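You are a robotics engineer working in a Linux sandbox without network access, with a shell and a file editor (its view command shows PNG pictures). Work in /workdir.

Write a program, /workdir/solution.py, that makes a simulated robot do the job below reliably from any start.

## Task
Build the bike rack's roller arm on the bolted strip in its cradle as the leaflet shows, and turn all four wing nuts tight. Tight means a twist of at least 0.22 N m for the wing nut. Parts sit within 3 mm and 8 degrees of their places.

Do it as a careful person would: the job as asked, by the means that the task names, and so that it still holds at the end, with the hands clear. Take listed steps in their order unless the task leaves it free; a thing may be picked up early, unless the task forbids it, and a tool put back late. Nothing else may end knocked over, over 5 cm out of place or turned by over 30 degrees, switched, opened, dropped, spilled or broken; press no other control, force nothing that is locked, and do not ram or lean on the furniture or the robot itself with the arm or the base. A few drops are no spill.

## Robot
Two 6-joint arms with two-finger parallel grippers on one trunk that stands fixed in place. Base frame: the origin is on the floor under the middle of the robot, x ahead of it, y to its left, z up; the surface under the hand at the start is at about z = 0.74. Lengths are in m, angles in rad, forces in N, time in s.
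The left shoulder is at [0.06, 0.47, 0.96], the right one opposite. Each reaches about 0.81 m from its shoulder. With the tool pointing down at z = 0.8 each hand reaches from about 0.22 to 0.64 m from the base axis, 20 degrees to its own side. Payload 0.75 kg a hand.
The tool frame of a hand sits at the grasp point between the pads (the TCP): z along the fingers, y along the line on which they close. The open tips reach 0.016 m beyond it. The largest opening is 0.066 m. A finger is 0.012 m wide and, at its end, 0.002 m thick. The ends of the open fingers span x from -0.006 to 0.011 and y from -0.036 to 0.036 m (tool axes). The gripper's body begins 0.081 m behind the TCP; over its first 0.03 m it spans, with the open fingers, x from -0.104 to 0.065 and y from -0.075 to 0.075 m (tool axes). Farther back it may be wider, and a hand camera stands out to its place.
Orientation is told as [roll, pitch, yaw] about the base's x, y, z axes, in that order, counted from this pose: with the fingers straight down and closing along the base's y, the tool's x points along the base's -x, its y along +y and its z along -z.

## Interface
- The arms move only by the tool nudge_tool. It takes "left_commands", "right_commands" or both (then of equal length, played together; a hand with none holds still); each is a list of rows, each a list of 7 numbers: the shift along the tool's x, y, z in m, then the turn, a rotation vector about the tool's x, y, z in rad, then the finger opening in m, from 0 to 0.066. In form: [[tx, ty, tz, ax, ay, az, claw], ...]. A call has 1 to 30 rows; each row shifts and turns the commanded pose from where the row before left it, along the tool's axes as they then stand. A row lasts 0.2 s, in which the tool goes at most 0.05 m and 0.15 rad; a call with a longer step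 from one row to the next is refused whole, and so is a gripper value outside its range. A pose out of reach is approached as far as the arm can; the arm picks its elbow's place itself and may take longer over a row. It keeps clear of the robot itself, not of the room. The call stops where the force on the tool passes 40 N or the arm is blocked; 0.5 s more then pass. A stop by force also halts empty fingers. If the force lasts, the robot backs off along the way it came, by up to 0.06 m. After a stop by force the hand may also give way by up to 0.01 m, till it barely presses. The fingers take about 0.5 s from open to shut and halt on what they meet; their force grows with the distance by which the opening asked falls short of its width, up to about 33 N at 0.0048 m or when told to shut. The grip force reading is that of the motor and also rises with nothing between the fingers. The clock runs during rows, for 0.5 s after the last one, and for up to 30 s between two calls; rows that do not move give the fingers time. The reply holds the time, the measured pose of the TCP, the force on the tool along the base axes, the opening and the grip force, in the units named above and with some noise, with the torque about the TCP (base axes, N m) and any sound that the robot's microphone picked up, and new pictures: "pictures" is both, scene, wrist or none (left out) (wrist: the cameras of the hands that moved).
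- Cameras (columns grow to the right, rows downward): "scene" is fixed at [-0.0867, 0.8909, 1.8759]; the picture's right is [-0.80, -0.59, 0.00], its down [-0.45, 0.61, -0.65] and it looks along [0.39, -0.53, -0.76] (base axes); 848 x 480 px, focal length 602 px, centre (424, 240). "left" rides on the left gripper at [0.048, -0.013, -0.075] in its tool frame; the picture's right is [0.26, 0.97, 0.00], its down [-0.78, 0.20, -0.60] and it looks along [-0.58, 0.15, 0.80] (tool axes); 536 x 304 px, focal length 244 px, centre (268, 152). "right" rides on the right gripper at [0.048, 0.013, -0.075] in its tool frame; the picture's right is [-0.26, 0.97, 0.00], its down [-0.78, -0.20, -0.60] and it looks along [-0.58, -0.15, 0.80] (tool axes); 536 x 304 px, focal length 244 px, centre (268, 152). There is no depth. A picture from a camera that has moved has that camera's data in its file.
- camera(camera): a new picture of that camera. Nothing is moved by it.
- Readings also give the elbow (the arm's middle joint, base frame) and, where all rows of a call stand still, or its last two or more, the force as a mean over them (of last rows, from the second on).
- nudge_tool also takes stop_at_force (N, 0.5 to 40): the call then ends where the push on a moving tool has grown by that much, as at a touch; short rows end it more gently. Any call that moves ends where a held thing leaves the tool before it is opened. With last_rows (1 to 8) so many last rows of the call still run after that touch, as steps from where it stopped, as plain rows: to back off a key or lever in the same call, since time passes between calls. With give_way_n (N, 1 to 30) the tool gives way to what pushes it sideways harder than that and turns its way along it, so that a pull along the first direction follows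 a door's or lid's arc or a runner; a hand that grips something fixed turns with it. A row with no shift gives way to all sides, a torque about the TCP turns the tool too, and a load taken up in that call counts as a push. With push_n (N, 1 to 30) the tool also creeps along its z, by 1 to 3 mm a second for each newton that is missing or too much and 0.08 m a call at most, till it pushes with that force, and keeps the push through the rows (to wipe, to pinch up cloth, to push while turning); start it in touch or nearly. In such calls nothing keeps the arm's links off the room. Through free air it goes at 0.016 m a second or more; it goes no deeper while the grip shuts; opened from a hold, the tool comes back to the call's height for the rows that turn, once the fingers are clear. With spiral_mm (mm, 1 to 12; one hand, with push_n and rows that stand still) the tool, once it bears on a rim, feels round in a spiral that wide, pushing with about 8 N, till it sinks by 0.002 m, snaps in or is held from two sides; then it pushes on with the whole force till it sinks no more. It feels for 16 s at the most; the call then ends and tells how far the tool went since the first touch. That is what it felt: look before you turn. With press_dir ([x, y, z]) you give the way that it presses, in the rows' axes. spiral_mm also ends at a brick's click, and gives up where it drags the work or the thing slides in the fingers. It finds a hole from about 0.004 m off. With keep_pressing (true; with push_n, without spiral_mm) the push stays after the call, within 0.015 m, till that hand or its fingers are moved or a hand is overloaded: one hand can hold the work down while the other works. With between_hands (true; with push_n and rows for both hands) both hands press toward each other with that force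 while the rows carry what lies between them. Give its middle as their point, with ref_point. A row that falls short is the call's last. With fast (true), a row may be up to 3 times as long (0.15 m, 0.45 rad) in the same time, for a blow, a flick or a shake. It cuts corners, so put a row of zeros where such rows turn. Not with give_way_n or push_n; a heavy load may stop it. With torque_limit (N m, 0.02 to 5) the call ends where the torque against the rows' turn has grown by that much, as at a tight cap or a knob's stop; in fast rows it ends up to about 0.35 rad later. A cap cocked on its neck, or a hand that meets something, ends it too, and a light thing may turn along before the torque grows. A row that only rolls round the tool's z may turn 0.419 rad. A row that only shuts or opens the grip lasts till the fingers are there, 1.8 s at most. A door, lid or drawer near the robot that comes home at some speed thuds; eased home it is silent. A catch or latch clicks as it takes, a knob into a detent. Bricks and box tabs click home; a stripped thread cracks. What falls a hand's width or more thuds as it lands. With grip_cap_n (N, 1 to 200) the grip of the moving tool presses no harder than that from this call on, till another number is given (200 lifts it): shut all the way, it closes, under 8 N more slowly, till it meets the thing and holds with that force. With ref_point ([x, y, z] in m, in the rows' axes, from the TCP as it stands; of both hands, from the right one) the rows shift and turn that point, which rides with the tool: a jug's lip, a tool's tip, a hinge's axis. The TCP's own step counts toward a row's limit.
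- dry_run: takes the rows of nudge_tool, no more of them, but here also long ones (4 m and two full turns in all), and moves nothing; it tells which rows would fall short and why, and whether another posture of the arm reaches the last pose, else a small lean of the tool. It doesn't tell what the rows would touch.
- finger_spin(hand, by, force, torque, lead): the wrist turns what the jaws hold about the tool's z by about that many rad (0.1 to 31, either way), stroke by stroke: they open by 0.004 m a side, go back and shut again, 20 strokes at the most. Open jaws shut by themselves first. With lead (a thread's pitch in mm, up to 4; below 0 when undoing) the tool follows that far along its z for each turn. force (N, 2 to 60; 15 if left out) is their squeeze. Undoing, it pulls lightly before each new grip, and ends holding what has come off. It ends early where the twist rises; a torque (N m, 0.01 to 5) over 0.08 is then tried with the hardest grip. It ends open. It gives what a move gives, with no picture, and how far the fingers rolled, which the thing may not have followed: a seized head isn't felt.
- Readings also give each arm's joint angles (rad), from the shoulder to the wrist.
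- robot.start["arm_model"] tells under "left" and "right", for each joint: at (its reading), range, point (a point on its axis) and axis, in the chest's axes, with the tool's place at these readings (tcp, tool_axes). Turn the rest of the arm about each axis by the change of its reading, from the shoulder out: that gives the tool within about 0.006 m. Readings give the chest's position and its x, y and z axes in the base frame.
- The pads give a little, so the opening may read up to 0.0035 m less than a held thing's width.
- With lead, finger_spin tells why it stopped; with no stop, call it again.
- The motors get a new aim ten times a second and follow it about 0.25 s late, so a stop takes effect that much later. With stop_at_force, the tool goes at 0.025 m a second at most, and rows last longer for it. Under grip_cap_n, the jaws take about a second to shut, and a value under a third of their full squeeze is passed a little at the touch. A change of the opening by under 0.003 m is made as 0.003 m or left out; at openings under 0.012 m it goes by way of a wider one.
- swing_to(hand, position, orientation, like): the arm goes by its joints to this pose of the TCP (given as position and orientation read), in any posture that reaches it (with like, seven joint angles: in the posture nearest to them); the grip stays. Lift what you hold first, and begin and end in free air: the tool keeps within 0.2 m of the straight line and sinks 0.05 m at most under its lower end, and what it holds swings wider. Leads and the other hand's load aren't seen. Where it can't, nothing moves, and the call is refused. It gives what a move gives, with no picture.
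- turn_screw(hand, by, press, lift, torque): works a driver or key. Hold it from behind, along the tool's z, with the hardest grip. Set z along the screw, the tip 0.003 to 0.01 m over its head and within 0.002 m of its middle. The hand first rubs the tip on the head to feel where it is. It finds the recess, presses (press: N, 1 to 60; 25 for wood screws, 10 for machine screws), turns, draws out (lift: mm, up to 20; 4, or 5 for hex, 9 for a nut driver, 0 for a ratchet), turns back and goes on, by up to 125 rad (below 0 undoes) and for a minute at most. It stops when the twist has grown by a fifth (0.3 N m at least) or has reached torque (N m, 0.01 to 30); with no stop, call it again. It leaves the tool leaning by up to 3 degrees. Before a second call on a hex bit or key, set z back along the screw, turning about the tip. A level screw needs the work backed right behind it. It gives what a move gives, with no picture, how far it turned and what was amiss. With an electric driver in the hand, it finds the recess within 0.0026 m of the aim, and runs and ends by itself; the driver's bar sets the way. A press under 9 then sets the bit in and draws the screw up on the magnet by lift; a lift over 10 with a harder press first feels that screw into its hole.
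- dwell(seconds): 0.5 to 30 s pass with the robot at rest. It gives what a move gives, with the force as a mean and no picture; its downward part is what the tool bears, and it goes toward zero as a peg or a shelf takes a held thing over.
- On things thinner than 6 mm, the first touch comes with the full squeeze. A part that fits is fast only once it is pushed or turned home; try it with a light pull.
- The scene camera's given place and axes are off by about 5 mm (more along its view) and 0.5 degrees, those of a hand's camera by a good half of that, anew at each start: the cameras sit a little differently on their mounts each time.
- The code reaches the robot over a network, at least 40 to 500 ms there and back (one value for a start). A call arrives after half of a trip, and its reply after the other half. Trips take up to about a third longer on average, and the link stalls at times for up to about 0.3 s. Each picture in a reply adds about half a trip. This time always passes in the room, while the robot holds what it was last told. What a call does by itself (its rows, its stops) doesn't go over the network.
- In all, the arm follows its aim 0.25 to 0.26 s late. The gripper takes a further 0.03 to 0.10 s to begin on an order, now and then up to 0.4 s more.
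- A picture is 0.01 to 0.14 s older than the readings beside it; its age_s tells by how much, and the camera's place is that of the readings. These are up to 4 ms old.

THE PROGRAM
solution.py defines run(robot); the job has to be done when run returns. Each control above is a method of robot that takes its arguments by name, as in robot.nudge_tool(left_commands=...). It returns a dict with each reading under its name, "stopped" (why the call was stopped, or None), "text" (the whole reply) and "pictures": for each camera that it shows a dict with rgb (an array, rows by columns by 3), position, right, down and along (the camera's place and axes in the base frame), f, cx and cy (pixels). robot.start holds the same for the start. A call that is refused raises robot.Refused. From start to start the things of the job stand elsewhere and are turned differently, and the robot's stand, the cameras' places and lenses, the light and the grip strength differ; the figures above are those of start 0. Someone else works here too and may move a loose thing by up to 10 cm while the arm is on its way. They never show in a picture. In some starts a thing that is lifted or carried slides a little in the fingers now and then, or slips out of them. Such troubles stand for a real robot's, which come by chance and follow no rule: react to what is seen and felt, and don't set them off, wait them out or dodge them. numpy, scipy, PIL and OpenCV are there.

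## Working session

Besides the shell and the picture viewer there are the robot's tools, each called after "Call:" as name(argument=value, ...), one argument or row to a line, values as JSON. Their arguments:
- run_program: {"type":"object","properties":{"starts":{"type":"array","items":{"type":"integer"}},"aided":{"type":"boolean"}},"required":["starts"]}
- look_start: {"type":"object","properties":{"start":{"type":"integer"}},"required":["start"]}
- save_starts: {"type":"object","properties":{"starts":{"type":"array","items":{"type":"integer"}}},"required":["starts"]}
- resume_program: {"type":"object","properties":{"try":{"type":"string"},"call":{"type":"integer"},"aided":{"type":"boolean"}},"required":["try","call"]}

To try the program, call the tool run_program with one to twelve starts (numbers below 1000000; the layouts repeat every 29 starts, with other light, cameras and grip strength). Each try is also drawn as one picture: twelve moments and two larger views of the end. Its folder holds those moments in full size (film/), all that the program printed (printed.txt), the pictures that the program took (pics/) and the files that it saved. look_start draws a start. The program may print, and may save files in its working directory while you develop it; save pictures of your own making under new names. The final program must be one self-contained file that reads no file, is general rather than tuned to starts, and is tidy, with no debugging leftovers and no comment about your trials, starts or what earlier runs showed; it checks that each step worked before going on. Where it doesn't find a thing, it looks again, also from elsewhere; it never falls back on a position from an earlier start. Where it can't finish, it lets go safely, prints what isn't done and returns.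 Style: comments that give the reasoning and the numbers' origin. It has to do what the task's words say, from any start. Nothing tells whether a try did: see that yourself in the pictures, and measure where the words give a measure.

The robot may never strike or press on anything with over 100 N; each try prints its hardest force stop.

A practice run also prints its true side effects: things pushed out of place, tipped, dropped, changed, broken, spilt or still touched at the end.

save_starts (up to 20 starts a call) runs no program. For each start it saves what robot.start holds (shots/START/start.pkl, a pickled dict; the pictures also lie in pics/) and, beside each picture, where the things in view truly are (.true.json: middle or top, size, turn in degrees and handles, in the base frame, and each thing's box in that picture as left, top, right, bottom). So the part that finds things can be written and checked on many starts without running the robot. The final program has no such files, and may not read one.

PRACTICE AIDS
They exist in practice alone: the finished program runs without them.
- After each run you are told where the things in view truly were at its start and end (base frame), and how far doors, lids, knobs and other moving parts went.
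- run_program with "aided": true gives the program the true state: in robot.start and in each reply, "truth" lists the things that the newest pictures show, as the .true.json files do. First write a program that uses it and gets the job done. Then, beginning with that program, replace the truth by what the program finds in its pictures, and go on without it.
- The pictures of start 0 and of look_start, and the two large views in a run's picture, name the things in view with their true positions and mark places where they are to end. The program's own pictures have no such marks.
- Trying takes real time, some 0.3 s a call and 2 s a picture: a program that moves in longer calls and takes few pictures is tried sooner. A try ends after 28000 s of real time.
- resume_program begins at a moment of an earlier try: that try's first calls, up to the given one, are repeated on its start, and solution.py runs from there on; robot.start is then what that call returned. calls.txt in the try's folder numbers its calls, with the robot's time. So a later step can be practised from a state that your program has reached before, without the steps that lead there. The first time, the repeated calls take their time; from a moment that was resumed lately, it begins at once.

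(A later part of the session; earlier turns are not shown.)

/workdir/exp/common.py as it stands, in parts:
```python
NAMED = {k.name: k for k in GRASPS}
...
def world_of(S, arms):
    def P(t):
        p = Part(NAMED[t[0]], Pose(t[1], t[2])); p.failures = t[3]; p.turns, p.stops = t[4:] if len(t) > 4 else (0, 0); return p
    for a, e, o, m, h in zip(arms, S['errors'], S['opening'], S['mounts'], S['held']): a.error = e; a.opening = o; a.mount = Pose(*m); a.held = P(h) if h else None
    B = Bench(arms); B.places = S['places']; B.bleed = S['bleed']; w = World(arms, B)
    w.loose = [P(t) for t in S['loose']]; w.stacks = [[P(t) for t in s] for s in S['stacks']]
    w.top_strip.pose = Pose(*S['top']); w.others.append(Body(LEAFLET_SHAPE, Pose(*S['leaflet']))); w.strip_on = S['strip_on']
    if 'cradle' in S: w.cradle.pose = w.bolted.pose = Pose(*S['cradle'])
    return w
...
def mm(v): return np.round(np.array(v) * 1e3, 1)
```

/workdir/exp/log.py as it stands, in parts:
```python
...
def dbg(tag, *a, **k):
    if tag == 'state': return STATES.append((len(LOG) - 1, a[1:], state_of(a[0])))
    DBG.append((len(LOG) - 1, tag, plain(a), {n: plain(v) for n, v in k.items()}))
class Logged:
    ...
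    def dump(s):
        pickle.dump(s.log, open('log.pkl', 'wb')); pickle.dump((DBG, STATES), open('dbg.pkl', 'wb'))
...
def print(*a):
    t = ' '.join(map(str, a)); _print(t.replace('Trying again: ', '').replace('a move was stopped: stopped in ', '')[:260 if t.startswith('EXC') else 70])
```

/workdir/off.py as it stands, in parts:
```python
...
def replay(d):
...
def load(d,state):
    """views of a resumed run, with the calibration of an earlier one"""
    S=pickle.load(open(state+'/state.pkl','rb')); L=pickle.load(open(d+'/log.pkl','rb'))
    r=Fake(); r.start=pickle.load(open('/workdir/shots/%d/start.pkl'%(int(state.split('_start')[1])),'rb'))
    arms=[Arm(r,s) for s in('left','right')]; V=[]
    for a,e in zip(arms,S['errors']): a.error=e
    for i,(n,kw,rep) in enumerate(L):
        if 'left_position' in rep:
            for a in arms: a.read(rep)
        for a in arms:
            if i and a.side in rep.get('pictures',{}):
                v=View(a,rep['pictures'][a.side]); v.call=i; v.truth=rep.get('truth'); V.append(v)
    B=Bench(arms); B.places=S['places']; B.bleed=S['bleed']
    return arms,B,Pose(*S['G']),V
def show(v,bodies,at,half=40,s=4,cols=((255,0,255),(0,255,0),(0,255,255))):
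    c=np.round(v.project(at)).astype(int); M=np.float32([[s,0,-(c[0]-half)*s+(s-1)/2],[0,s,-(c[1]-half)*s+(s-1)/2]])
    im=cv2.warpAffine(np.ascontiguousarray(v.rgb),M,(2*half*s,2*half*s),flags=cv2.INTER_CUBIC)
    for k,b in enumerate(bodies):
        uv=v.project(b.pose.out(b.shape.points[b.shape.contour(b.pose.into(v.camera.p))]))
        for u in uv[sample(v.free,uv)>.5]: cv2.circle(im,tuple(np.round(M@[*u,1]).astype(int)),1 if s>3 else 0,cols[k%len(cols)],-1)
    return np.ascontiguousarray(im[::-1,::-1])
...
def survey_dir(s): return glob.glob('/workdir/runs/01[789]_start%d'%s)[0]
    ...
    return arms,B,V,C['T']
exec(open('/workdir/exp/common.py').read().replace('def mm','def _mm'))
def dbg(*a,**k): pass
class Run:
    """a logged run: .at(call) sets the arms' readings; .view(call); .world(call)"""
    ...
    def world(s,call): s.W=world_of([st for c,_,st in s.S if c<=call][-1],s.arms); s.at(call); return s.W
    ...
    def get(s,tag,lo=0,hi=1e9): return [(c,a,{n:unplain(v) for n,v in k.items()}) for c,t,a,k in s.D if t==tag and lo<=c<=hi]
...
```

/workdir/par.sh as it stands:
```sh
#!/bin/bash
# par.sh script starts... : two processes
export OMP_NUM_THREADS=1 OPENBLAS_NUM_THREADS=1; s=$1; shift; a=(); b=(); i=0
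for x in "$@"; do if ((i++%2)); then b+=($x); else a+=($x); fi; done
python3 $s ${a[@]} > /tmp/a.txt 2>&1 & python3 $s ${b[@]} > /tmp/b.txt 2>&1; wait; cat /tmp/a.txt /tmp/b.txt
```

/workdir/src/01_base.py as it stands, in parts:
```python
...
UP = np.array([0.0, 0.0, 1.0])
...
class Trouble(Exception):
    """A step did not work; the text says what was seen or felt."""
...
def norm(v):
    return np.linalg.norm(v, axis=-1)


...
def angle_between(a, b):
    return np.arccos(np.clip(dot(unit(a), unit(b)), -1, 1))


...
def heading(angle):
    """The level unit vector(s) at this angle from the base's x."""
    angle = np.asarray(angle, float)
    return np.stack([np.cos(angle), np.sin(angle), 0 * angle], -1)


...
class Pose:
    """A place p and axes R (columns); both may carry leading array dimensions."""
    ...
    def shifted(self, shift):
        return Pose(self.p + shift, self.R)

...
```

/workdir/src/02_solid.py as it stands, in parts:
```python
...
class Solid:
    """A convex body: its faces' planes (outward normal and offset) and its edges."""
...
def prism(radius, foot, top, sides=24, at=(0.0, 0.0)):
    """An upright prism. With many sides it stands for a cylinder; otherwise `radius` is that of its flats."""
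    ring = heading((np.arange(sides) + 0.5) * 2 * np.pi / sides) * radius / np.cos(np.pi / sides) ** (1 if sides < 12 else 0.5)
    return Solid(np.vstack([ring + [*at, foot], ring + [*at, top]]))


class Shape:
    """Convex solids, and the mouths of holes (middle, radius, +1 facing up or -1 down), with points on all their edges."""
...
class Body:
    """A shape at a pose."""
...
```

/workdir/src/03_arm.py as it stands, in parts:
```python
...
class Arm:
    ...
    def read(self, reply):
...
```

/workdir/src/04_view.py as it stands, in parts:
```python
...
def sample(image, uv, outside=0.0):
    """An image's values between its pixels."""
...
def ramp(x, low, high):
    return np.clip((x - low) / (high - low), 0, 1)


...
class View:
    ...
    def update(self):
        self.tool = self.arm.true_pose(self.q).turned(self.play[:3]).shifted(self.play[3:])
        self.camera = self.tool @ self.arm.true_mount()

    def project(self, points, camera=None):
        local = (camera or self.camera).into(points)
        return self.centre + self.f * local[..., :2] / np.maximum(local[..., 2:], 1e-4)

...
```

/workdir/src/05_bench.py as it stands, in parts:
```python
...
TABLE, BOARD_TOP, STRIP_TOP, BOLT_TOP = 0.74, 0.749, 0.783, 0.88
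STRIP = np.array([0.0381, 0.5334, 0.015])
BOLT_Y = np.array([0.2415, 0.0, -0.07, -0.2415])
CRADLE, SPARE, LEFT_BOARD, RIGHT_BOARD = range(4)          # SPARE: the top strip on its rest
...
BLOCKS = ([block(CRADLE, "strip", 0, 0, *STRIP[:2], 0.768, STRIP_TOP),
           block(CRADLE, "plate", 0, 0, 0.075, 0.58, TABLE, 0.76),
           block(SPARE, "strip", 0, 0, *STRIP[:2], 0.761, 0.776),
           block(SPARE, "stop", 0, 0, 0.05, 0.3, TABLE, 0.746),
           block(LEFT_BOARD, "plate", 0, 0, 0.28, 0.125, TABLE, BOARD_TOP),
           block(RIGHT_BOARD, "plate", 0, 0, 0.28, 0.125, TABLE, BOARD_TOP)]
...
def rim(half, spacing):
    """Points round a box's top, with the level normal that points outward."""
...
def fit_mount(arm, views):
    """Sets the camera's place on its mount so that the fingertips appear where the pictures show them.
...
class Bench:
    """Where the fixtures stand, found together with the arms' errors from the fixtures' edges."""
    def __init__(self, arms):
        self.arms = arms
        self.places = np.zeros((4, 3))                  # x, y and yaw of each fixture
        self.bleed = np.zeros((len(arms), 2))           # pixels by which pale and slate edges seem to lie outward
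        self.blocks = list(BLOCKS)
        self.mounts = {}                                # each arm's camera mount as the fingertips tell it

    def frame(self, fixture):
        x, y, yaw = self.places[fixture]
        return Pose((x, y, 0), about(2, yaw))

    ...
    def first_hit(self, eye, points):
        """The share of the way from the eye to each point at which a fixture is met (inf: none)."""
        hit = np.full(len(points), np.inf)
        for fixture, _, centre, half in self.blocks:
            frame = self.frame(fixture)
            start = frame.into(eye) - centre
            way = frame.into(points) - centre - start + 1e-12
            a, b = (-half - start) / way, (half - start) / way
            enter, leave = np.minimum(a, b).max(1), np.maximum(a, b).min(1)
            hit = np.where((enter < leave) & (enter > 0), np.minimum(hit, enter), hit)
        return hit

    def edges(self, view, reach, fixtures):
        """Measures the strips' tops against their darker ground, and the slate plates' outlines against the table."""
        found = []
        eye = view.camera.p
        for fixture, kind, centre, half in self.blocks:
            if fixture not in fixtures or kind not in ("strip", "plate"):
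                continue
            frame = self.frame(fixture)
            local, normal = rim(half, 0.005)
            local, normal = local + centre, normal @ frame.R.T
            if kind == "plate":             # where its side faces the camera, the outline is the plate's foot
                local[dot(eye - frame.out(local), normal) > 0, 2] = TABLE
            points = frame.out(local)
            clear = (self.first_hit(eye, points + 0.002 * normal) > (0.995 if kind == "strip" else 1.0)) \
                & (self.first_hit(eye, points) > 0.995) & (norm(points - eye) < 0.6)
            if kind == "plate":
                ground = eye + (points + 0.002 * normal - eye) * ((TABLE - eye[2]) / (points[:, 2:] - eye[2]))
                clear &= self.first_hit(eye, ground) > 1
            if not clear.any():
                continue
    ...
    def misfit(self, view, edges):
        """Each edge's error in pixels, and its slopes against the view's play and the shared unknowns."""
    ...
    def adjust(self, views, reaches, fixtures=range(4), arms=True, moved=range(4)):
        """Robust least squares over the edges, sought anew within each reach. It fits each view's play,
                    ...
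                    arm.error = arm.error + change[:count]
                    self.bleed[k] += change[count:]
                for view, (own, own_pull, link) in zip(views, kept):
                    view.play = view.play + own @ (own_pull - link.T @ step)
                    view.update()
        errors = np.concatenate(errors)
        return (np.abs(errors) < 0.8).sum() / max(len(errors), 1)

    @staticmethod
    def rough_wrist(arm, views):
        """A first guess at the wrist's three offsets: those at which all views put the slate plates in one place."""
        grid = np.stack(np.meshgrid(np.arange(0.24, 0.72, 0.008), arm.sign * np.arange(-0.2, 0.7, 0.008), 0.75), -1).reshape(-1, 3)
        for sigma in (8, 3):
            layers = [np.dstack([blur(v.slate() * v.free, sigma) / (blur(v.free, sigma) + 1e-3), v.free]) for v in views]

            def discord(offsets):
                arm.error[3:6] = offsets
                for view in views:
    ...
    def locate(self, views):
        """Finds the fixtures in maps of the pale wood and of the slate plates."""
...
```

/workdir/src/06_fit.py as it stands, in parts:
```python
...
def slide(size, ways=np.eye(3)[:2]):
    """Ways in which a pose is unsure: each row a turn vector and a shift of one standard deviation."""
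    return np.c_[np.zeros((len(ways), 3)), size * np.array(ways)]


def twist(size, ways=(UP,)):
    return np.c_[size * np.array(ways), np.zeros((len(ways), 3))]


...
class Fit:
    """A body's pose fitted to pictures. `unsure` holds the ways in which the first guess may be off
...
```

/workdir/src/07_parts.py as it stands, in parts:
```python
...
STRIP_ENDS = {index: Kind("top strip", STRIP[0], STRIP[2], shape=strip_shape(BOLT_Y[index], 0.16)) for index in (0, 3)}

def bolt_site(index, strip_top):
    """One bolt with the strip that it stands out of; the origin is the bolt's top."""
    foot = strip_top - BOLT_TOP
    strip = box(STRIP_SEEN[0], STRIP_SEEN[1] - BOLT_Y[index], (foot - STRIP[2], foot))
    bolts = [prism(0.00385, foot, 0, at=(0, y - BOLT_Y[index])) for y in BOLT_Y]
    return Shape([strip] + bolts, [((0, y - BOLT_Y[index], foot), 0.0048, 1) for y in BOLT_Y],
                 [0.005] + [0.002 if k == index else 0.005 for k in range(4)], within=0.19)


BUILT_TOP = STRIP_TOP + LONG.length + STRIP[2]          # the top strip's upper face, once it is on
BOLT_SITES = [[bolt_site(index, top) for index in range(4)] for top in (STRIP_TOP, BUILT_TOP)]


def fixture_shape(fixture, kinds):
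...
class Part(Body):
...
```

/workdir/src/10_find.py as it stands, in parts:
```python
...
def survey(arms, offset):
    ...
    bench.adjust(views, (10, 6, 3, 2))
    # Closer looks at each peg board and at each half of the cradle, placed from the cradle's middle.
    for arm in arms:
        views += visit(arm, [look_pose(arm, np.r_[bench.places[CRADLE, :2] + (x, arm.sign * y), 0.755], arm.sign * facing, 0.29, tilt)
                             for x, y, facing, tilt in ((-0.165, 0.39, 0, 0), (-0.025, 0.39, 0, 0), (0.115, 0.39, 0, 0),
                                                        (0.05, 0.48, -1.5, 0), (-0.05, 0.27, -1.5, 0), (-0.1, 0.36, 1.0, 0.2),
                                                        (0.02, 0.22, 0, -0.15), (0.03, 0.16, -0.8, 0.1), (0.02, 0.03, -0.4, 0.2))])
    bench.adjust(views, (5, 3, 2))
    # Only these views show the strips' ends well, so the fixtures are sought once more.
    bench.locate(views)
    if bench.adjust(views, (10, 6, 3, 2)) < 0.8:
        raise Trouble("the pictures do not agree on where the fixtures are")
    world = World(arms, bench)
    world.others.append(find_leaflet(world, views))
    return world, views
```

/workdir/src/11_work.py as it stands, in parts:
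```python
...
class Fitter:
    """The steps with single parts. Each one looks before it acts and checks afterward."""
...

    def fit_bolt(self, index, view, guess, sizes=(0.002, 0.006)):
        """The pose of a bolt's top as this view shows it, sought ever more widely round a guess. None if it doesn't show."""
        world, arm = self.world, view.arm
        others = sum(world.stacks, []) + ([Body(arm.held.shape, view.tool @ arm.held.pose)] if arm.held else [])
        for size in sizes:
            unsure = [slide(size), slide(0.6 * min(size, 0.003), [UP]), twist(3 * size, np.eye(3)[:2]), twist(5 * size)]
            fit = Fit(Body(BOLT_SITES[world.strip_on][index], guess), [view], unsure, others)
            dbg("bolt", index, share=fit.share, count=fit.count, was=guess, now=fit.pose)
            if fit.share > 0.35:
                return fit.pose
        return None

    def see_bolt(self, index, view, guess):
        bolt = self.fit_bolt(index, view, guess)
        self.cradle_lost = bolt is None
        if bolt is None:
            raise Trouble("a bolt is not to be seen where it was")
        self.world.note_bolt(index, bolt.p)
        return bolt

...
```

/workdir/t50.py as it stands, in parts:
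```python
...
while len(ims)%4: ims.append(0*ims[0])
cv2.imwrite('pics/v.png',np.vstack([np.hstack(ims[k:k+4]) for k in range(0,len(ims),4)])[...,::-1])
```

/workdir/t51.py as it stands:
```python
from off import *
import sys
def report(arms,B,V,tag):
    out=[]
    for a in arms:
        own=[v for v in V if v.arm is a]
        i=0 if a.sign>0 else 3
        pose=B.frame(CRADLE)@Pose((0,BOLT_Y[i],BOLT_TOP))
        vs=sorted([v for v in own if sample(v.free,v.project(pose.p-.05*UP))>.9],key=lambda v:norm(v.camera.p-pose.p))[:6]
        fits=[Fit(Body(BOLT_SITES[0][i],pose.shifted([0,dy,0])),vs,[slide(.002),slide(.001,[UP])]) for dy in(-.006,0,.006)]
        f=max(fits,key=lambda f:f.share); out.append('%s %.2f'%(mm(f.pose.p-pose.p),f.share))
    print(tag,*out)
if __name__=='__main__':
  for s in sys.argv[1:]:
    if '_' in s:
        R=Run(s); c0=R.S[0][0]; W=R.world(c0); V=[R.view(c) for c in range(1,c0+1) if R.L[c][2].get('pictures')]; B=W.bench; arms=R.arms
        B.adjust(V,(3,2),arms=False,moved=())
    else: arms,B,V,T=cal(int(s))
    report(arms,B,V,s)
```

```bash
cd /workdir; python3 - <<'E'
import re
p='src/05_bench.py'; s=open(p).read()
s=s.replace('''        self.blocks = list(BLOCKS)
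''','''        self.ends = False                               # whether the strips' and the cradle's ends count as edges
''').replace("in self.blocks:","in BLOCKS:")
s=s.replace('''            local, normal = rim(half, 0.005)
            local, normal = local + centre, normal @ frame.R.T
''','''            local, normal = rim(half, 0.005)
            used = self.ends | (fixture not in (CRADLE, SPARE)) | (normal[:, 1] == 0)
            local, normal = local[used] + centre, normal[used] @ frame.R.T
''')
s=s.replace('''    @staticmethod
    def rough_wrist''','''    def ends_fit(self, views):
        """Whether each arm sees its end of the bolted strip within 1.5 pixels of where it should."""
        for arm in self.arms:
            errors = []
            for view in (view for view in views if view.arm is arm):
                edges = self.edges(view, 10, [CRADLE])
                errors += list(self.misfit(view, edges)[0][arm.sign * edges[:, 3] > STRIP[1] / 2 - 1e-6])
            if not errors or np.median(np.abs(errors)) > 1.5:
                return False
        return True

    @staticmethod
    def rough_wrist''')
open(p,'w').write(s)
p='src/10_find.py'; s=open(p).read()
s=s.replace('''    # Only these views show the strips' ends well, so the fixtures are sought once more.
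    bench.locate(views)
    if bench.adjust(views, (10, 6, 3, 2)) < 0.8:
        raise Trouble("the pictures do not agree on where the fixtures are")
''','''    # The long edges have brought both arms into one frame. Only now can the strips' ends be trusted, one seen by each arm.
    bench.locate(views)
    bench.ends = True
    if not any(bench.adjust(views, (10, 6, 3, 2)) > 0.8 and bench.ends_fit(views) for _ in range(3)):
        raise Trouble("the pictures do not agree on where the fixtures are")
''')
open(p,'w').write(s)
p='exp/common.py'; s=open(p).read()
s=s.replace("B = Bench(arms); B.places","B = Bench(arms); B.ends = True; B.places"); open(p,'w').write(s)
p='off.py'; s=open(p).read()
s=s.replace("B=Bench(arms); B.places","B=Bench(arms); B.ends=True; B.places"); open(p,'w').write(s)
E
cat > t52.py <<'E'
from t51 import *
for run in sys.argv[1:]:
    t0=time.time()
    if '_' in run:
        R=Run(run); c0=R.S[0][0]; arms=R.arms
        for a in arms: a.error=np.zeros(19)
        V=[R.view(c) for c in range(1,c0+1) if R.L[c][2].get('pictures')]; T=[t for v in V for t in v.truth or []]
    else:
        L,arms,V,T=replay(survey_dir(int(run)))
    B=Bench(arms)
    for a in arms:
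        own=[v for v in V[:12] if v.arm is a]; B.mounts[a]=fit_mount(a,own); B.rough_wrist(a,own)
    B.locate(V[:12]); B.adjust(V[:12],(10,6,3,2))
    for v in V: v.update()
    B.adjust(V,(5,3,2)); y0=B.places[:,1].copy(); e0=[a.error.copy() for a in arms]; B.locate(V); y1=B.places[:,1].copy(); B.ends=True
    for k in range(3):
        sh=B.adjust(V,(10,6,3,2)); ok=B.ends_fit(V)
        if ok: break
    report(arms,B,V,'%s k%d %.2f %s loc %s boards %s %.0fs'%(run,k,sh,ok,mm(B.places[:2,1]-y1[:2]),mm(B.places[2:,1]-y0[2:]),time.time()-t0))
E
./par.sh t52.py 025_start4 025_start2 025_start3 025_start6 024_start4 024_start3 $(seq 0 28)
```

```text
025_start4 k0 0.99 True loc [-0.9  4.6] boards [-2.6  2.6] 21s [ 0.2  0.1 -0.2] 0.66 [-0.1 -0.1  0.8] 0.71
025_start3 k0 0.99 True loc [0.8 6.4] boards [-1.7  1.5] 23s [ 0.2  0.3 -0.3] 0.64 [ 0.2 -0.1 -0.4] 0.65
024_start4 k0 0.99 True loc [-1.   4.5] boards [-2.7  2.6] 22s [ 0.2  0.2 -0.3] 0.67 [-0.1 -0.1  1. ] 0.69
0 k0 0.99 True loc [1.  0.2] boards [ 0.8 -0.6] 22s [ 0.2  0.  -0.4] 0.63 [-0.   0.   0.8] 0.60
2 k0 0.99 True loc [ 1.  -1.5] boards [ 1.5 -1.7] 22s [ 0.2  0.1 -0.2] 0.67 [ 0.2  0.  -0.3] 0.59
4 k0 0.99 True loc [-1.1  4.3] boards [-2.6  2.5] 22s [ 0.2  0.1 -0.1] 0.68 [-0.1 -0.1  0.8] 0.70
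6 k0 0.99 True loc [2.7 2.7] boards [ 2.6 -2.5] 21s [ 0.2 -0.1 -0.3] 0.64 [ 0.  -0.   0.1] 0.61
8 k0 0.99 True loc [ 0.9 -0. ] boards [-0.   0.1] 21s [ 0.2  0.  -0.1] 0.61 [ 0.1 -0.1  0.1] 0.66
10 k0 0.99 True loc [2.1 4.2] boards [ 1.5 -0.8] 21s [ 0.2  0.2 -0.5] 0.63 [ 0.1 -0.2 -0.3] 0.64
12 k0 0.99 True loc [0.8 0.6] boards [ 0.4 -0.1] 20s [ 0.2  0.3 -0.4] 0.63 [0.  0.1 0.4] 0.61
14 k0 0.99 True loc [-1.1 -1.1] boards [ 0.4 -0.5] 20s [ 0.1 -0.   0. ] 0.64 [ 0.2 -0.1  0.3] 0.64
16 k0 0.99 True loc [-1.1 -0.7] boards [-1.1  1. ] 20s [ 0.2  0.2 -0.3] 0.66 [ 0.3 -0.  -0.7] 0.60
18 k0 0.99 True loc [-1.6  0.7] boards [ 0.2 -0.2] 20s [ 0.2  0.2 -0.5] 0.71 [0.  0.1 0.4] 0.70
20 k0 0.99 True loc [1.7 1.4] boards [ 0.3 -0.3] 20s [ 0.1  0.2 -0.4] 0.69 [ 0.1 -0.   0.4] 0.63
22 k0 0.98 True loc [ 1.8 -0. ] boards [-0.4  0.5] 20s [ 0.3  0.2 -0.5] 0.68 [ 0.4 -0.1 -0.8] 0.57
24 k0 0.99 True loc [0.5 2.7] boards [ 0.9 -1.1] 20s [ 0.1 -0.1 -0. ] 0.72 [ 0.1  0.  -0.3] 0.67
26 k0 0.99 True loc [ 1.1 -0.4] boards [-1.   1.2] 20s [ 0.2  0.1 -0.2] 0.70 [ 0.2 -0.1 -0. ] 0.62
28 k0 0.99 True loc [0.1 0.6] boards [-0.2 -0.1] 20s [ 0.2 -0.1 -0.4] 0.69 [ 0.2 -0.2  0. ] 0.65
025_start2 k0 0.99 True loc [ 1.3 -1.3] boards [ 1.3 -1.5] 22s [ 0.2  0.1 -0.3] 0.68 [ 0.2  0.  -0.2] 0.62
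025_start6 k0 0.99 True loc [-1.3  2.7] boards [ 2.6 -2.5] 24s [ 0.2 -0.1 -0.4] 0.64 [ 0.  -0.   0.3] 0.61
024_start3 k0 0.99 True loc [0.8 6.4] boards [-1.6  1.3] 22s [ 0.2  0.3 -0.3] 0.64 [ 0.2 -0.1 -0.3] 0.65
1 k0 0.99 True loc [1.8 4.8] boards [ 1.  -0.7] 22s [ 0.3  0.1 -0.6] 0.69 [-0.1  0.1  0.7] 0.62
3 k0 0.99 True loc [0.7 6.4] boards [-1.8  1.4] 22s [ 0.2  0.2 -0.2] 0.65 [ 0.3 -0.  -0.7] 0.64
5 k0 0.99 True loc [ 1.1 -1.9] boards [ 1.7 -1.8] 24s [ 0.4 -0.1 -0.6] 0.65 [ 0.1 -0.1 -0.1] 0.67
7 k0 0.99 True loc [ 0.2 -0.7] boards [-1.3  1.4] 22s [ 0.1  0.3 -0.2] 0.64 [ 0.4  0.  -0.5] 0.58
9 k0 0.99 True loc [1.3 1.3] boards [ 4.4 -3.2] 21s [ 0.1  0.  -0.1] 0.66 [ 0.2 -0.  -0.3] 0.67
11 k0 0.98 True loc [-1.4  0.9] boards [ 1.6 -1.4] 21s [ 0.1 -0.1 -0. ] 0.57 [ 0.2 -0.1 -0.4] 0.66
13 k0 0.99 True loc [0.7 2.3] boards [ 0.  -0.1] 20s [ 0. -0.  0.] 0.70 [ 0.2 -0.1 -0.2] 0.65
15 k0 0.99 True loc [-1.1  1.5] boards [-0.4  0.3] 20s [ 0.3 -0.1 -0.5] 0.67 [ 0.2 -0.2 -0.3] 0.64
17 k0 0.99 True loc [-2.3 -2.6] boards [-1.8  1.2] 20s [ 0.3  0.1 -0.5] 0.63 [ 0.2 -0.1 -0.3] 0.67
19 k0 0.99 True loc [-0.6 -0.5] boards [-1.   1.4] 20s [ 0.3  0.2 -0.4] 0.68 [ 0.  -0.   0.5] 0.69
21 k0 0.99 True loc [-0.4  0.6] boards [0.  0.2] 20s [ 0.3  0.1 -0.5] 0.64 [ 0.2 -0.  -0.5] 0.69
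23 k0 0.99 True loc [-0.3 -0. ] boards [ 1.  -0.8] 20s [ 0.3 -0.  -0.5] 0.67 [ 0.1 -0.   0. ] 0.60
25 k0 0.99 True loc [ 0.5 -1.1] boards [ 1.8 -1.5] 20s [ 0.2  0.1 -0.4] 0.64 [ 0.1  0.  -0.1] 0.59
27 k0 0.99 True loc [1.4 0.9] boards [-0.5  0.7] 20s [ 0.3  0.3 -0.3] 0.68 [0.1 0.  0.2] 0.68
```

```bash
cd /workdir; cat > t53.py <<'E'
# collects side looks at bolts
from off import *
out=[]
for d in sorted(glob.glob('runs/02[0-5]_*')):
    name=d.split('/')[1]
    try: R=Run(name); assert R.S
    except Exception as e: print(name,'skip',repr(e)[:50]); continue
    B=R.get('bolt'); P=R.get('pressed'); H=R.get('held'); n=0
    for c,a,k in B:
        h=[x for x in H if x[0]==c]
        if not h or c<R.S[0][0]: continue
        second=any(0<c-c2<=8 and a2[0]==a[0] and not any(c2<p[0]<c for p in P) for c2,a2,_ in B)
        out.append((name,c,a[0],second,k['share'],(k['was'].p,k['was'].R),(k['now'].p,k['now'].R),h[-1][1][0],(h[-1][2]['now'].p,h[-1][2]['now'].R))); n+=1
    print(name,n)
pickle.dump(out,open('cache/bolts.pkl','wb'))
E
python3 t53.py
cat > t54.py <<'E'
from off import *
import functools
run=functools.lru_cache(1)(Run)
def cases(second=False,least=0):
    for name,c,i,sec,share,was,now,kn,held in pickle.load(open('cache/bolts.pkl','rb')):
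        if sec==second and share>least:
            R=run(name); W=R.world(c); v=R.view(c); v.arm.held=Part(NAMED.get(kn) or STRIP_ENDS[i],Pose(*held)); v.name=name
            yield W,v,i,Pose(*was),Pose(*now),share
if __name__=='__main__':
    rs=np.arange(2.4,4.5,.2)*1e-3; zs=np.arange(-2,4.6,.5)*1e-3; tot=0; n=0; ring=heading(np.arange(48)*np.pi/24)
    for W,v,i,was,now,share in cases(least=.66):
        g=norm(np.dstack(np.gradient(np.log(v.smooth.mean(2)+10)))).astype(np.float32)
        if angle_between(v.camera.p-now.p,UP)<.5: continue
        m=np.array([[sample(g,v.project(now.p+r*ring+z*UP)).mean() for r in rs] for z in zs]); tot=tot+m/m.mean(); n+=1
    print(n); print('   ',mm(rs)); [print(mm(z),(row/n*100).round().astype(int)) for z,row in zip(zs,tot)]
E
python3 t54.py
```

```text
020_start1 28
021_start1 26
021_start17 28
021_start5 18
022_start1 12
023_start1 0
024_start2 42
024_start3 26
024_start4 26
025_start2 36
025_start3 42
025_start4 77
025_start6 36
8
    [2.4 2.6 2.8 3.  3.2 3.4 3.6 3.8 4.  4.2 4.4]
-2.0 [ 92  96  99 101 102 100  98  97 100 105 111]
-1.5 [ 83  86  91  96 100 104 105 104 105 109 115]
-1.0 [ 79  79  81  87  95 104 112 116 119 121 124]
-0.5 [ 79  78  78  81  88 101 116 130 138 138 132]
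0.0 [ 78  81  83  85  90 101 120 140 150 148 134]
0.5 [ 73  84  94 101 106 113 125 137 143 140 130]
1.0 [ 66  87 106 122 130 129 126 123 123 124 124]
1.5 [ 67  93 118 135 139 133 122 111 108 111 115]
2.0 [ 80 102 118 127 128 123 117 112 107 103 102]
2.5 [ 94 103 105 105 107 110 112 111 107 100  94]
3.0 [ 95  92  90  90  92  94  98 102 102  98  91]
3.5 [86 84 83 82 82 81 83 87 90 92 89]
4.0 [81 79 78 76 74 71 71 73 77 81 83]
4.5 [77 75 72 69 67 64 64 65 67 72 76]
```

```bash
cd /workdir; python3 - <<'E'
p='src/07_parts.py'; s=open(p).read()
s=s.replace('''def bolt_site(index, strip_top):
    """One bolt with the strip that it stands out of; the origin is the bolt's top."""
''','''def bolt_solid(foot, y=0.0):
    """A bolt with its chamfered end; the origin is the top of its full width."""
    ring = heading(np.arange(24) * np.pi / 12)
    return Solid(np.vstack([radius * ring + (0, y, z) for radius, z in ((0.0039, foot), (0.0039, 0), (0.0031, 0.0016))]))


def bolt_site(index, strip_top):
    """One bolt with the strip that it stands out of."""
''')
s=s.replace('''    bolts = [prism(0.00385, foot, 0, at=(0, y - BOLT_Y[index])) for y in BOLT_Y]
''','''    bolts = [bolt_solid(foot, y - BOLT_Y[index]) for y in BOLT_Y]
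''')
s=s.replace('''for top in (STRIP_TOP, BUILT_TOP)]
''','''for top in (STRIP_TOP, BUILT_TOP)]
BOLT_ENDS = [Shape([bolt_solid(top - BOLT_TOP)], spacing=0.0015, within=0.02) for top in (STRIP_TOP, BUILT_TOP)]
''')
open(p,'w').write(s)
p='src/11_work.py'; s=open(p).read()
a=s.index("    def fit_bolt("); b=s.index("    def see_bolt(")
s=s[:a]+'''    def fit_bolt(self, index, view, guess, reach=0.012):
        """The pose of a bolt's top as this view shows it, within `reach` of a guess. None if it doesn't show.
        The strip's long edges fit anywhere along it, so the bolt's end is sought first, on its own."""
        world, arm = self.world, view.arm
        others = sum(world.stacks, []) + ([Body(arm.held.shape, view.tool @ arm.held.pose)] if arm.held else [])

        def fit_end(pose, size):
            fit = Fit(Body(BOLT_ENDS[world.strip_on], pose), [view], [slide(size), slide(0.3 * size, [UP])], others, 200, 2)
            return fit.share * min(fit.count / 45, 1), fit.pose

        steps = np.arange(-reach, reach + 0.001, 0.004)
        ends = [fit_end(guess.shifted([x, y, 0]), 0.0017) for x in steps for y in steps]
        unsure = [slide(0.001), slide(0.0012, [UP]), twist(0.008, np.eye(3)[:2]), twist(0.015)]
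        best = (0.4, None)
        for _, pose in sorted(ends, key=lambda end: -end[0])[:4]:
            site = Fit(Body(BOLT_SITES[world.strip_on][index], Pose((*pose.p[:2], guess.p[2]), guess.R)), [view], unsure, others)
            score = 0.7 * fit_end(site.pose, 0.0002)[0] + 0.3 * site.share
            dbg("bolt", index, share=site.share, score=score, count=site.count, was=guess, now=site.pose)
            best = max(best, (score, site.pose), key=lambda one: one[0])
        return best[1]

'''+s[b:]
open(p,'w').write(s)
E
cat > t55.py <<'E'
from t54 import *
import sys,off
rec=[]
off.dbg=lambda t,*a,**k: rec.append(k)
rng=np.random.default_rng(0); res=[]; par=int(sys.argv[1])
for n,(W,v,i,was,now,share) in enumerate(cases()):
    if n%2!=par: continue
    F=Fitter(W); out=[]
    for k in range(3):
        rec.clear(); t0=time.time(); g=was if k==0 else was.shifted(np.r_[rng.uniform(-.006,.006,2),0])
        p=F.fit_bolt(i,v,g); b=max(rec,key=lambda r:r['score']); rival=max([r['score'] for r in rec if norm(r['now'].p-b['now'].p)>.003],default=0)
        out.append((b['now'].p,b['now'].R,b['score'],b['share'],rival))
    res.append((v.name,v.call,v.arm.side,i,v.arm.held.kind.name,now.p,out,time.time()-t0))
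pickle.dump(res,open('cache/boltres%d.pkl'%par,'wb'))
E
cat > t56.py <<'E'
import pickle,numpy as np
np.set_printoptions(precision=1,suppress=True,linewidth=200)
res=sum([pickle.load(open('cache/boltres%d.pkl'%p,'rb')) for p in(0,1)],[]); res.sort(key=lambda r:r[:2]); D=[]
for name,c,side,i,kn,now,out,t in res:
    spread=max(np.linalg.norm(o[0]-out[0][0]) for o in out); d=(out[0][0]-now)*1e3
    if spread>.001 or np.linalg.norm(d)>2.5 or out[0][2]<.55 or out[0][2]-out[0][4]<.1: print(name,c,i,kn[:7],d,'spread %.1f'%(spread*1e3),'score %.2f share %.2f rival %.2f'%out[0][2:])
    else: D.append(d)
print(len(res),len(D),np.mean(D,0),np.std(D,0),np.mean([r[-1] for r in res]), np.percentile([r[6][0][2] for r in res],[0,5,25,50,75]).round(2).tolist())
E
./par.sh t55.py 0 1; python3 t56.py
```

```text
020_start1 132 3 washer [-0.1 -0.   0.2] spread 0.1 score 0.52 share 0.55 rival 0.42
020_start1 162 3 washer [ 0.1 -0.1 -0.4] spread 0.0 score 0.54 share 0.66 rival 0.41
020_start1 364 2 pulley [-0.4  0.6 -0.2] spread 0.1 score 0.60 share 0.60 rival 0.58
020_start1 406 0 washer [-5.2 -1.9 -0.5] spread 0.1 score 0.79 share 0.81 rival 0.45
020_start1 422 0 washer [-3.  -0.7 -0.7] spread 0.2 score 0.76 share 0.77 rival 0.51
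020_start1 442 0 washer [-0.   0.1  0.1] spread 0.1 score 0.59 share 0.62 rival 0.51
020_start1 534 2 short s [-11.8   0.9   0.4] spread 32.0 score 0.09 share 0.29 rival 0.08
021_start1 310 0 washer [ 0.4 -0.2  0.1] spread 0.0 score 0.75 share 0.82 rival 0.66
021_start1 440 3 top str [-15.3  -3.7  -0.4] spread 8.4 score 0.14 share 0.33 rival 0.07
021_start17 265 2 pulley [ 0.1 -0.6  0. ] spread 0.0 score 0.70 share 0.77 rival 0.63
021_start17 425 1 long sp [ 0.4 -0.1  0. ] spread 0.0 score 0.61 share 0.68 rival 0.52
021_start17 468 0 top str [  2.2 -10.6  -0.7] spread 3.2 score 0.45 share 0.47 rival 0.31
021_start5 320 3 washer [-8.7  1.  -0.2] spread 0.0 score 0.53 share 0.43 rival 0.51
024_start2 371 1 long sp [ 0.2 -0.  -0.1] spread 0.2 score 0.51 share 0.57 rival 0.42
024_start2 611 3 wing nu [-7.1 -0.4 -0.8] spread 0.1 score 0.58 share 0.61 rival 0.00
024_start4 279 0 washer [-0.1 -0.4 -0. ] spread 0.0 score 0.67 share 0.80 rival 0.64
024_start4 306 3 washer [-0.5 -1.5 -0.4] spread 2.2 score 0.60 share 0.67 rival 0.31
024_start4 338 2 short s [ 0.1 -0.3  0.2] spread 5.9 score 0.51 share 0.84 rival 0.45
025_start2 454 0 wing nu [-0.5 -3.6 -0. ] spread 0.0 score 0.65 share 0.68 rival 0.53
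025_start2 996 2 wing nu [0.1 0.  0.1] spread 0.2 score 0.49 share 0.62 rival 0.00
025_start2 1007 2 wing nu [ 0.1  0.2 -0. ] spread 2.8 score 0.51 share 0.63 rival 0.00
025_start3 407 1 long sp [0.6 0.4 0.2] spread 0.0 score 0.57 share 0.58 rival 0.52
025_start3 579 0 wing nu [-0.3 14.3  0.3] spread 0.0 score 0.67 share 0.69 rival 0.40
025_start3 593 0 wing nu [-0.2 15.6  0.5] spread 0.2 score 0.64 share 0.67 rival 0.24
025_start3 606 0 wing nu [-0.2 14.8 -0.4] spread 0.8 score 0.64 share 0.67 rival 0.22
025_start3 618 0 wing nu [-0.2 13.3 -0.6] spread 0.7 score 0.62 share 0.66 rival 0.26
025_start4 79 0 washer [-0.6  7.9 -0. ] spread 0.5 score 0.74 share 0.73 rival 0.42
025_start4 90 0 washer [-1.4  8.   0.9] spread 0.1 score 0.77 share 0.76 rival 0.00
025_start4 175 2 short s [0.2 8.1 0.8] spread 0.0 score 0.78 share 0.77 rival 0.37
025_start4 187 2 short s [0.5 8.1 0.5] spread 0.0 score 0.81 share 0.75 rival 0.32
025_start4 198 2 short s [1.2 7.8 1. ] spread 0.2 score 0.82 share 0.73 rival 0.40
025_start4 210 2 short s [2.2 7.9 0.8] spread 0.0 score 0.81 share 0.74 rival 0.31
025_start4 221 2 short s [2.1 8.  0.3] spread 0.1 score 0.82 share 0.74 rival 0.00
025_start4 231 2 short s [2.1 8.  0.6] spread 0.1 score 0.82 share 0.75 rival 0.38
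025_start4 267 2 short s [1.1 7.7 0.3] spread 0.0 score 0.68 share 0.72 rival 0.43
025_start4 277 2 short s [ 1.6  7.7 -0.1] spread 0.1 score 0.75 share 0.71 rival 0.58
025_start4 288 2 short s [2.  7.6 2.2] spread 0.5 score 0.80 share 0.83 rival 0.57
025_start4 300 2 short s [3.5 7.1 0.9] spread 2.6 score 0.76 share 0.77 rival 0.00
025_start4 312 2 short s [4.1 6.8 0.7] spread 3.6 score 0.69 share 0.59 rival 0.62
025_start4 323 2 short s [ 6.4  3.  -0.2] spread 0.8 score 0.62 share 0.51 rival 0.56
025_start4 426 3 roller [-1.  -3.8  1.5] spread 2.4 score 0.69 share 0.77 rival 0.56
025_start4 436 3 roller [-0.6 -0.4  2.5] spread 2.7 score 0.68 share 0.74 rival 0.40
025_start4 519 0 washer [ 0.1  7.8 -0.1] spread 0.0 score 0.71 share 0.72 rival 0.49
025_start4 533 0 washer [ 0.6  7.6 -0. ] spread 0.1 score 0.74 share 0.79 rival 0.48
025_start4 591 2 short s [0.3 6.2 0.1] spread 0.1 score 0.53 share 0.62 rival 0.49
025_start4 591 2 short s [0.1 0.4 0.2] spread 0.1 score 0.53 share 0.62 rival 0.49
025_start4 663 3 top str [-0.2 -8.5 -0. ] spread 0.1 score 0.73 share 0.86 rival 0.45
025_start4 678 3 top str [ 0.1 -7.4  0.1] spread 2.2 score 0.46 share 0.78 rival 0.39
025_start4 691 3 top str [ 0.5 -7.6  0.1] spread 0.4 score 0.73 share 0.76 rival 0.00
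025_start4 705 3 top str [ 0.5 -7.7 -0. ] spread 0.7 score 0.63 share 0.80 rival 0.40
025_start4 719 3 top str [ 0.7 -7.8  0.1] spread 0.2 score 0.67 share 0.75 rival 0.32
025_start4 731 0 top str [ 0.4 -0.3  0.4] spread 1.0 score 0.68 share 0.68 rival 0.56
025_start4 732 3 top str [ 0.4 -7.5 -0.1] spread 0.0 score 0.68 share 0.76 rival 0.41
025_start6 295 2 pulley [-0.  -0.1  1.6] spread 0.3 score 0.52 share 0.58 rival 0.48
025_start6 326 0 washer [-0.2 -0.5 -0.2] spread 0.6 score 0.70 share 0.76 rival 0.66
025_start6 565 0 wing nu [-0.1 -0.   0. ] spread 0.1 score 0.48 share 0.65 rival 0.27
025_start6 640 0 wing nu [-0.1 -0.  -0.2] spread 0.0 score 0.53 share 0.67 rival 0.00
025_start6 841 3 wing nu [-1.4 -1.6  1.7] spread 0.8 score 0.54 share 0.51 rival 0.00
025_start6 1111 1 wing nu [-0.   0.7  1. ] spread 0.1 score 0.53 share 0.60 rival 0.17
199 140 [ 0.1 -0.   0. ] [0.3 0.5 0.4] 0.42832057080676206 [0.09, 0.52, 0.64, 0.7, 0.75]
```

```bash
cd /workdir; cat > t57.py <<'E'
from t54 import *
import sys
res={(r[0],r[1]):r for p in(0,1) for r in pickle.load(open('cache/boltres%d.pkl'%p,'rb'))}; ims=[]
for x in sys.argv[1:]:
    n,c=x.split(':'); c=int(c); n=n.replace('s','_start'); R=run(n); W=R.world(c); v=R.view(c); r=res[n,c]; o=r[6][0]
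    im=show(v,[Body(BOLT_SITES[W.strip_on][r[3]],Pose(o[0],o[1]))],(o[0]+r[5])/2-.005*UP,half=42,s=3,cols=[(255,0,0)]); cv2.putText(im,x,(4,14),0,.5,(255,255,255),1); ims.append(im)
while len(ims)%4: ims.append(0*ims[0])
cv2.imwrite('pics/v.png',np.vstack([np.hstack(ims[k:k+4]) for k in range(0,len(ims),4)])[...,::-1])
E
python3 t57.py 020s1:364 020s1:534 021s1:440 021s17:468 021s5:320 024s4:279 024s4:338 025s2:454 025s4:591 025s4:426 025s4:678 025s6:841
```

```text
(no output)
```

View /workdir/pics/v.png

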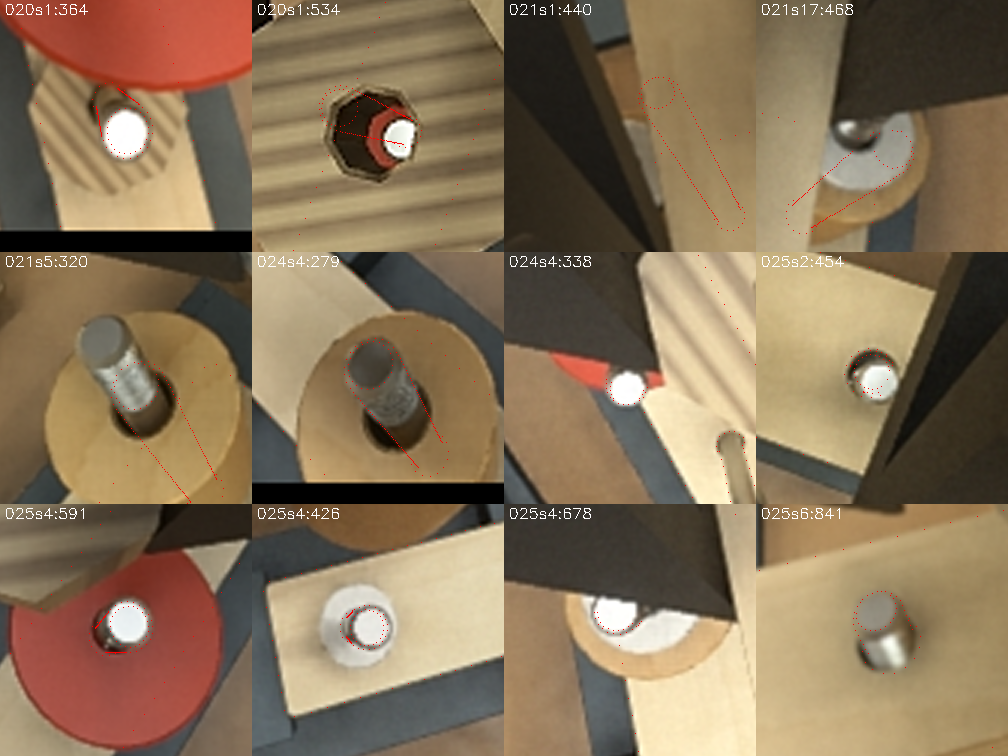

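```bash
cd /workdir; python3 - <<'E'
p='src/07_parts.py'; s=open(p).read()
s=s.replace('''for top in (STRIP_TOP, BUILT_TOP)]
BOLT_ENDS''','''for top in (STRIP_TOP, BUILT_TOP)]
BOLT_FACE = np.vstack([radius * heading(np.arange(12) * np.pi / 6) for radius in (0.001, 0.0022)]) + 0.0016 * UP
BOLT_ENDS''')
open(p,'w').write(s)
p='src/11_work.py'; s=open(p).read()
s=s.replace('''            return fit.share * min(fit.count / 45, 1), fit.pose
''','''            # The thread and the holes have edges too, but only the flat end is of one even shade.
            face = view.project(fit.pose.out(BOLT_FACE))
            shades = sample(view.light, face)[sample(view.free, face) > 0.99]
            uneven = ramp(shades.std(), 0.04, 0.16) if len(shades) > 8 else 1
            dbg("end", std=shades.std() if len(shades) else 1)
            return fit.share * min(fit.count / 45, 1) * (1 - 0.5 * uneven), fit.pose
''')
s=s.replace('''            score = 0.7 * fit_end(site.pose, 0.0002)[0] + 0.3 * site.share
''','''            score = 0.7 * fit_end(site.pose, 0.0002)[0] + 0.3 * site.share - 0.08 * ramp(norm(site.pose.p - guess.p), 0.002, 0.008)
''')
open(p,'w').write(s)
E
sed -i "s/off.dbg=lambda t,\*a,\*\*k: rec.append(k)/last={}\ndef rc(t,*a,**k):\n    if t=='end': last.update(k)\n    else: rec.append(dict(k,**last))\noff.dbg=rc/; s/b\['share'\],rival))/b['std'],rival))/" t55.py
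sed -i "s/score %.2f share/score %.2f std/; s/or out\[0\]\[2\]<.55/or out[0][2]<.5/; s/if spread>.001 or np.linalg.norm(d)>2.5/if spread>.001 or (np.linalg.norm(d)>2.5 and not (name=='025_start4' and 7<abs(d[1])<8.5))/" t56.py
echo "print(np.percentile([r[6][0][3] for r in res],[25,50,75,90,95]).round(3).tolist())" >> t56.py
./par.sh t55.py 0 1; python3 t56.py
```

```text
020_start1 406 0 washer [-5.2 -1.9 -0.4] spread 0.1 score 0.78 std 0.01 rival 0.25
020_start1 422 0 washer [-3.  -0.7 -0.7] spread 0.2 score 0.66 std 0.06 rival 0.24
020_start1 534 2 short s [-11.8   0.9   0.4] spread 32.6 score 0.01 std 0.66 rival 0.00
021_start1 310 0 washer [-2.2  2.2  1.1] spread 0.2 score 0.55 std 0.09 rival 0.50
021_start1 440 3 top str [-15.3  -3.7  -0.4] spread 8.1 score 0.06 std 0.02 rival -0.03
021_start17 468 0 top str [  2.2 -10.6  -0.7] spread 3.2 score 0.36 std 0.05 rival 0.16
024_start2 611 3 wing nu [-7.1 -0.4 -0.8] spread 0.1 score 0.50 std 0.02 rival 0.00
024_start2 611 3 wing nu [ 0.2  1.1 -0.1] spread 0.1 score 0.50 std 0.02 rival 0.00
024_start2 1004 1 wing nu [ 0.1  1.7 -0.1] spread 1.8 score 0.66 std 0.04 rival 0.00
024_start3 280 0 washer [-0.4 -0.  -0.2] spread 0.0 score 0.47 std 0.15 rival 0.27
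024_start4 338 2 short s [ 0.1 -0.3  0.2] spread 5.9 score 0.51 std 0.01 rival 0.40
025_start2 454 0 wing nu [-0.5 -3.6 -0. ] spread 0.0 score 0.41 std 0.41 rival 0.35
025_start2 996 2 wing nu [0.2 0.3 0.3] spread 0.4 score 0.44 std 0.09 rival 0.18
025_start2 1007 2 wing nu [ 0.1  0.2 -0. ] spread 0.4 score 0.41 std 0.11 rival -0.00
025_start3 81 0 washer [ 1.8 12.1  0. ] spread 13.6 score 0.32 std 0.03 rival 0.32
025_start3 289 0 washer [-0.5 -0.1 -0.1] spread 0.1 score 0.48 std 0.28 rival 0.31
025_start3 579 0 wing nu [-0.3 14.3  0.3] spread 0.0 score 0.43 std 0.12 rival 0.14
025_start3 593 0 wing nu [-0.2 15.6  0.5] spread 0.1 score 0.51 std 0.07 rival 0.16
025_start3 606 0 wing nu [ 6.1 12.4  0.2] spread 6.9 score 0.13 std 0.04 rival 0.12
025_start3 618 0 wing nu [ 7.3 12.1 -0.4] spread 7.7 score 0.18 std 0.04 rival 0.06
025_start4 312 2 short s [4.1 6.8 0.7] spread 0.2 score 0.61 std 0.01 rival 0.34
025_start4 323 2 short s [6.  3.5 0.1] spread 0.2 score 0.58 std 0.02 rival 0.38
025_start4 426 3 roller [-1.  -3.8  1.5] spread 2.4 score 0.57 std 0.07 rival 0.47
025_start4 436 3 roller [-0.6 -0.4  2.5] spread 2.7 score 0.66 std 0.01 rival 0.34
025_start4 591 2 short s [0.2 6.3 0. ] spread 0.1 score 0.46 std 0.04 rival 0.35
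025_start4 591 2 short s [-0.   0.4  0.2] spread 0.1 score 0.46 std 0.04 rival 0.35
025_start4 678 3 top str [-0.   0.   0.1] spread 6.4 score 0.31 std 0.09 rival 0.29
025_start4 731 0 top str [ 0.4 -0.3  0.4] spread 1.0 score 0.62 std 0.07 rival 0.33
025_start6 565 0 wing nu [-0.1 -0.   0. ] spread 0.1 score 0.45 std 0.05 rival 0.22
025_start6 640 0 wing nu [-0.1 -0.  -0.2] spread 0.0 score 0.36 std 0.15 rival 0.12
199 169 [0.1 0.3 0.1] [0.5 2.7 0.4] 0.42791901401538945 [0.01, 0.43, 0.59, 0.68, 0.73]
[0.014, 0.025, 0.04, 0.071, 0.093]
```

```bash
cd /workdir; python3 t57.py 021s1:310 024s3:280 025s3:289 025s3:81 025s6:640 025s6:565 025s2:996 025s2:1007 024s2:1004 024s2:611 025s3:606 025s4:436
```

```text
(no output)
```

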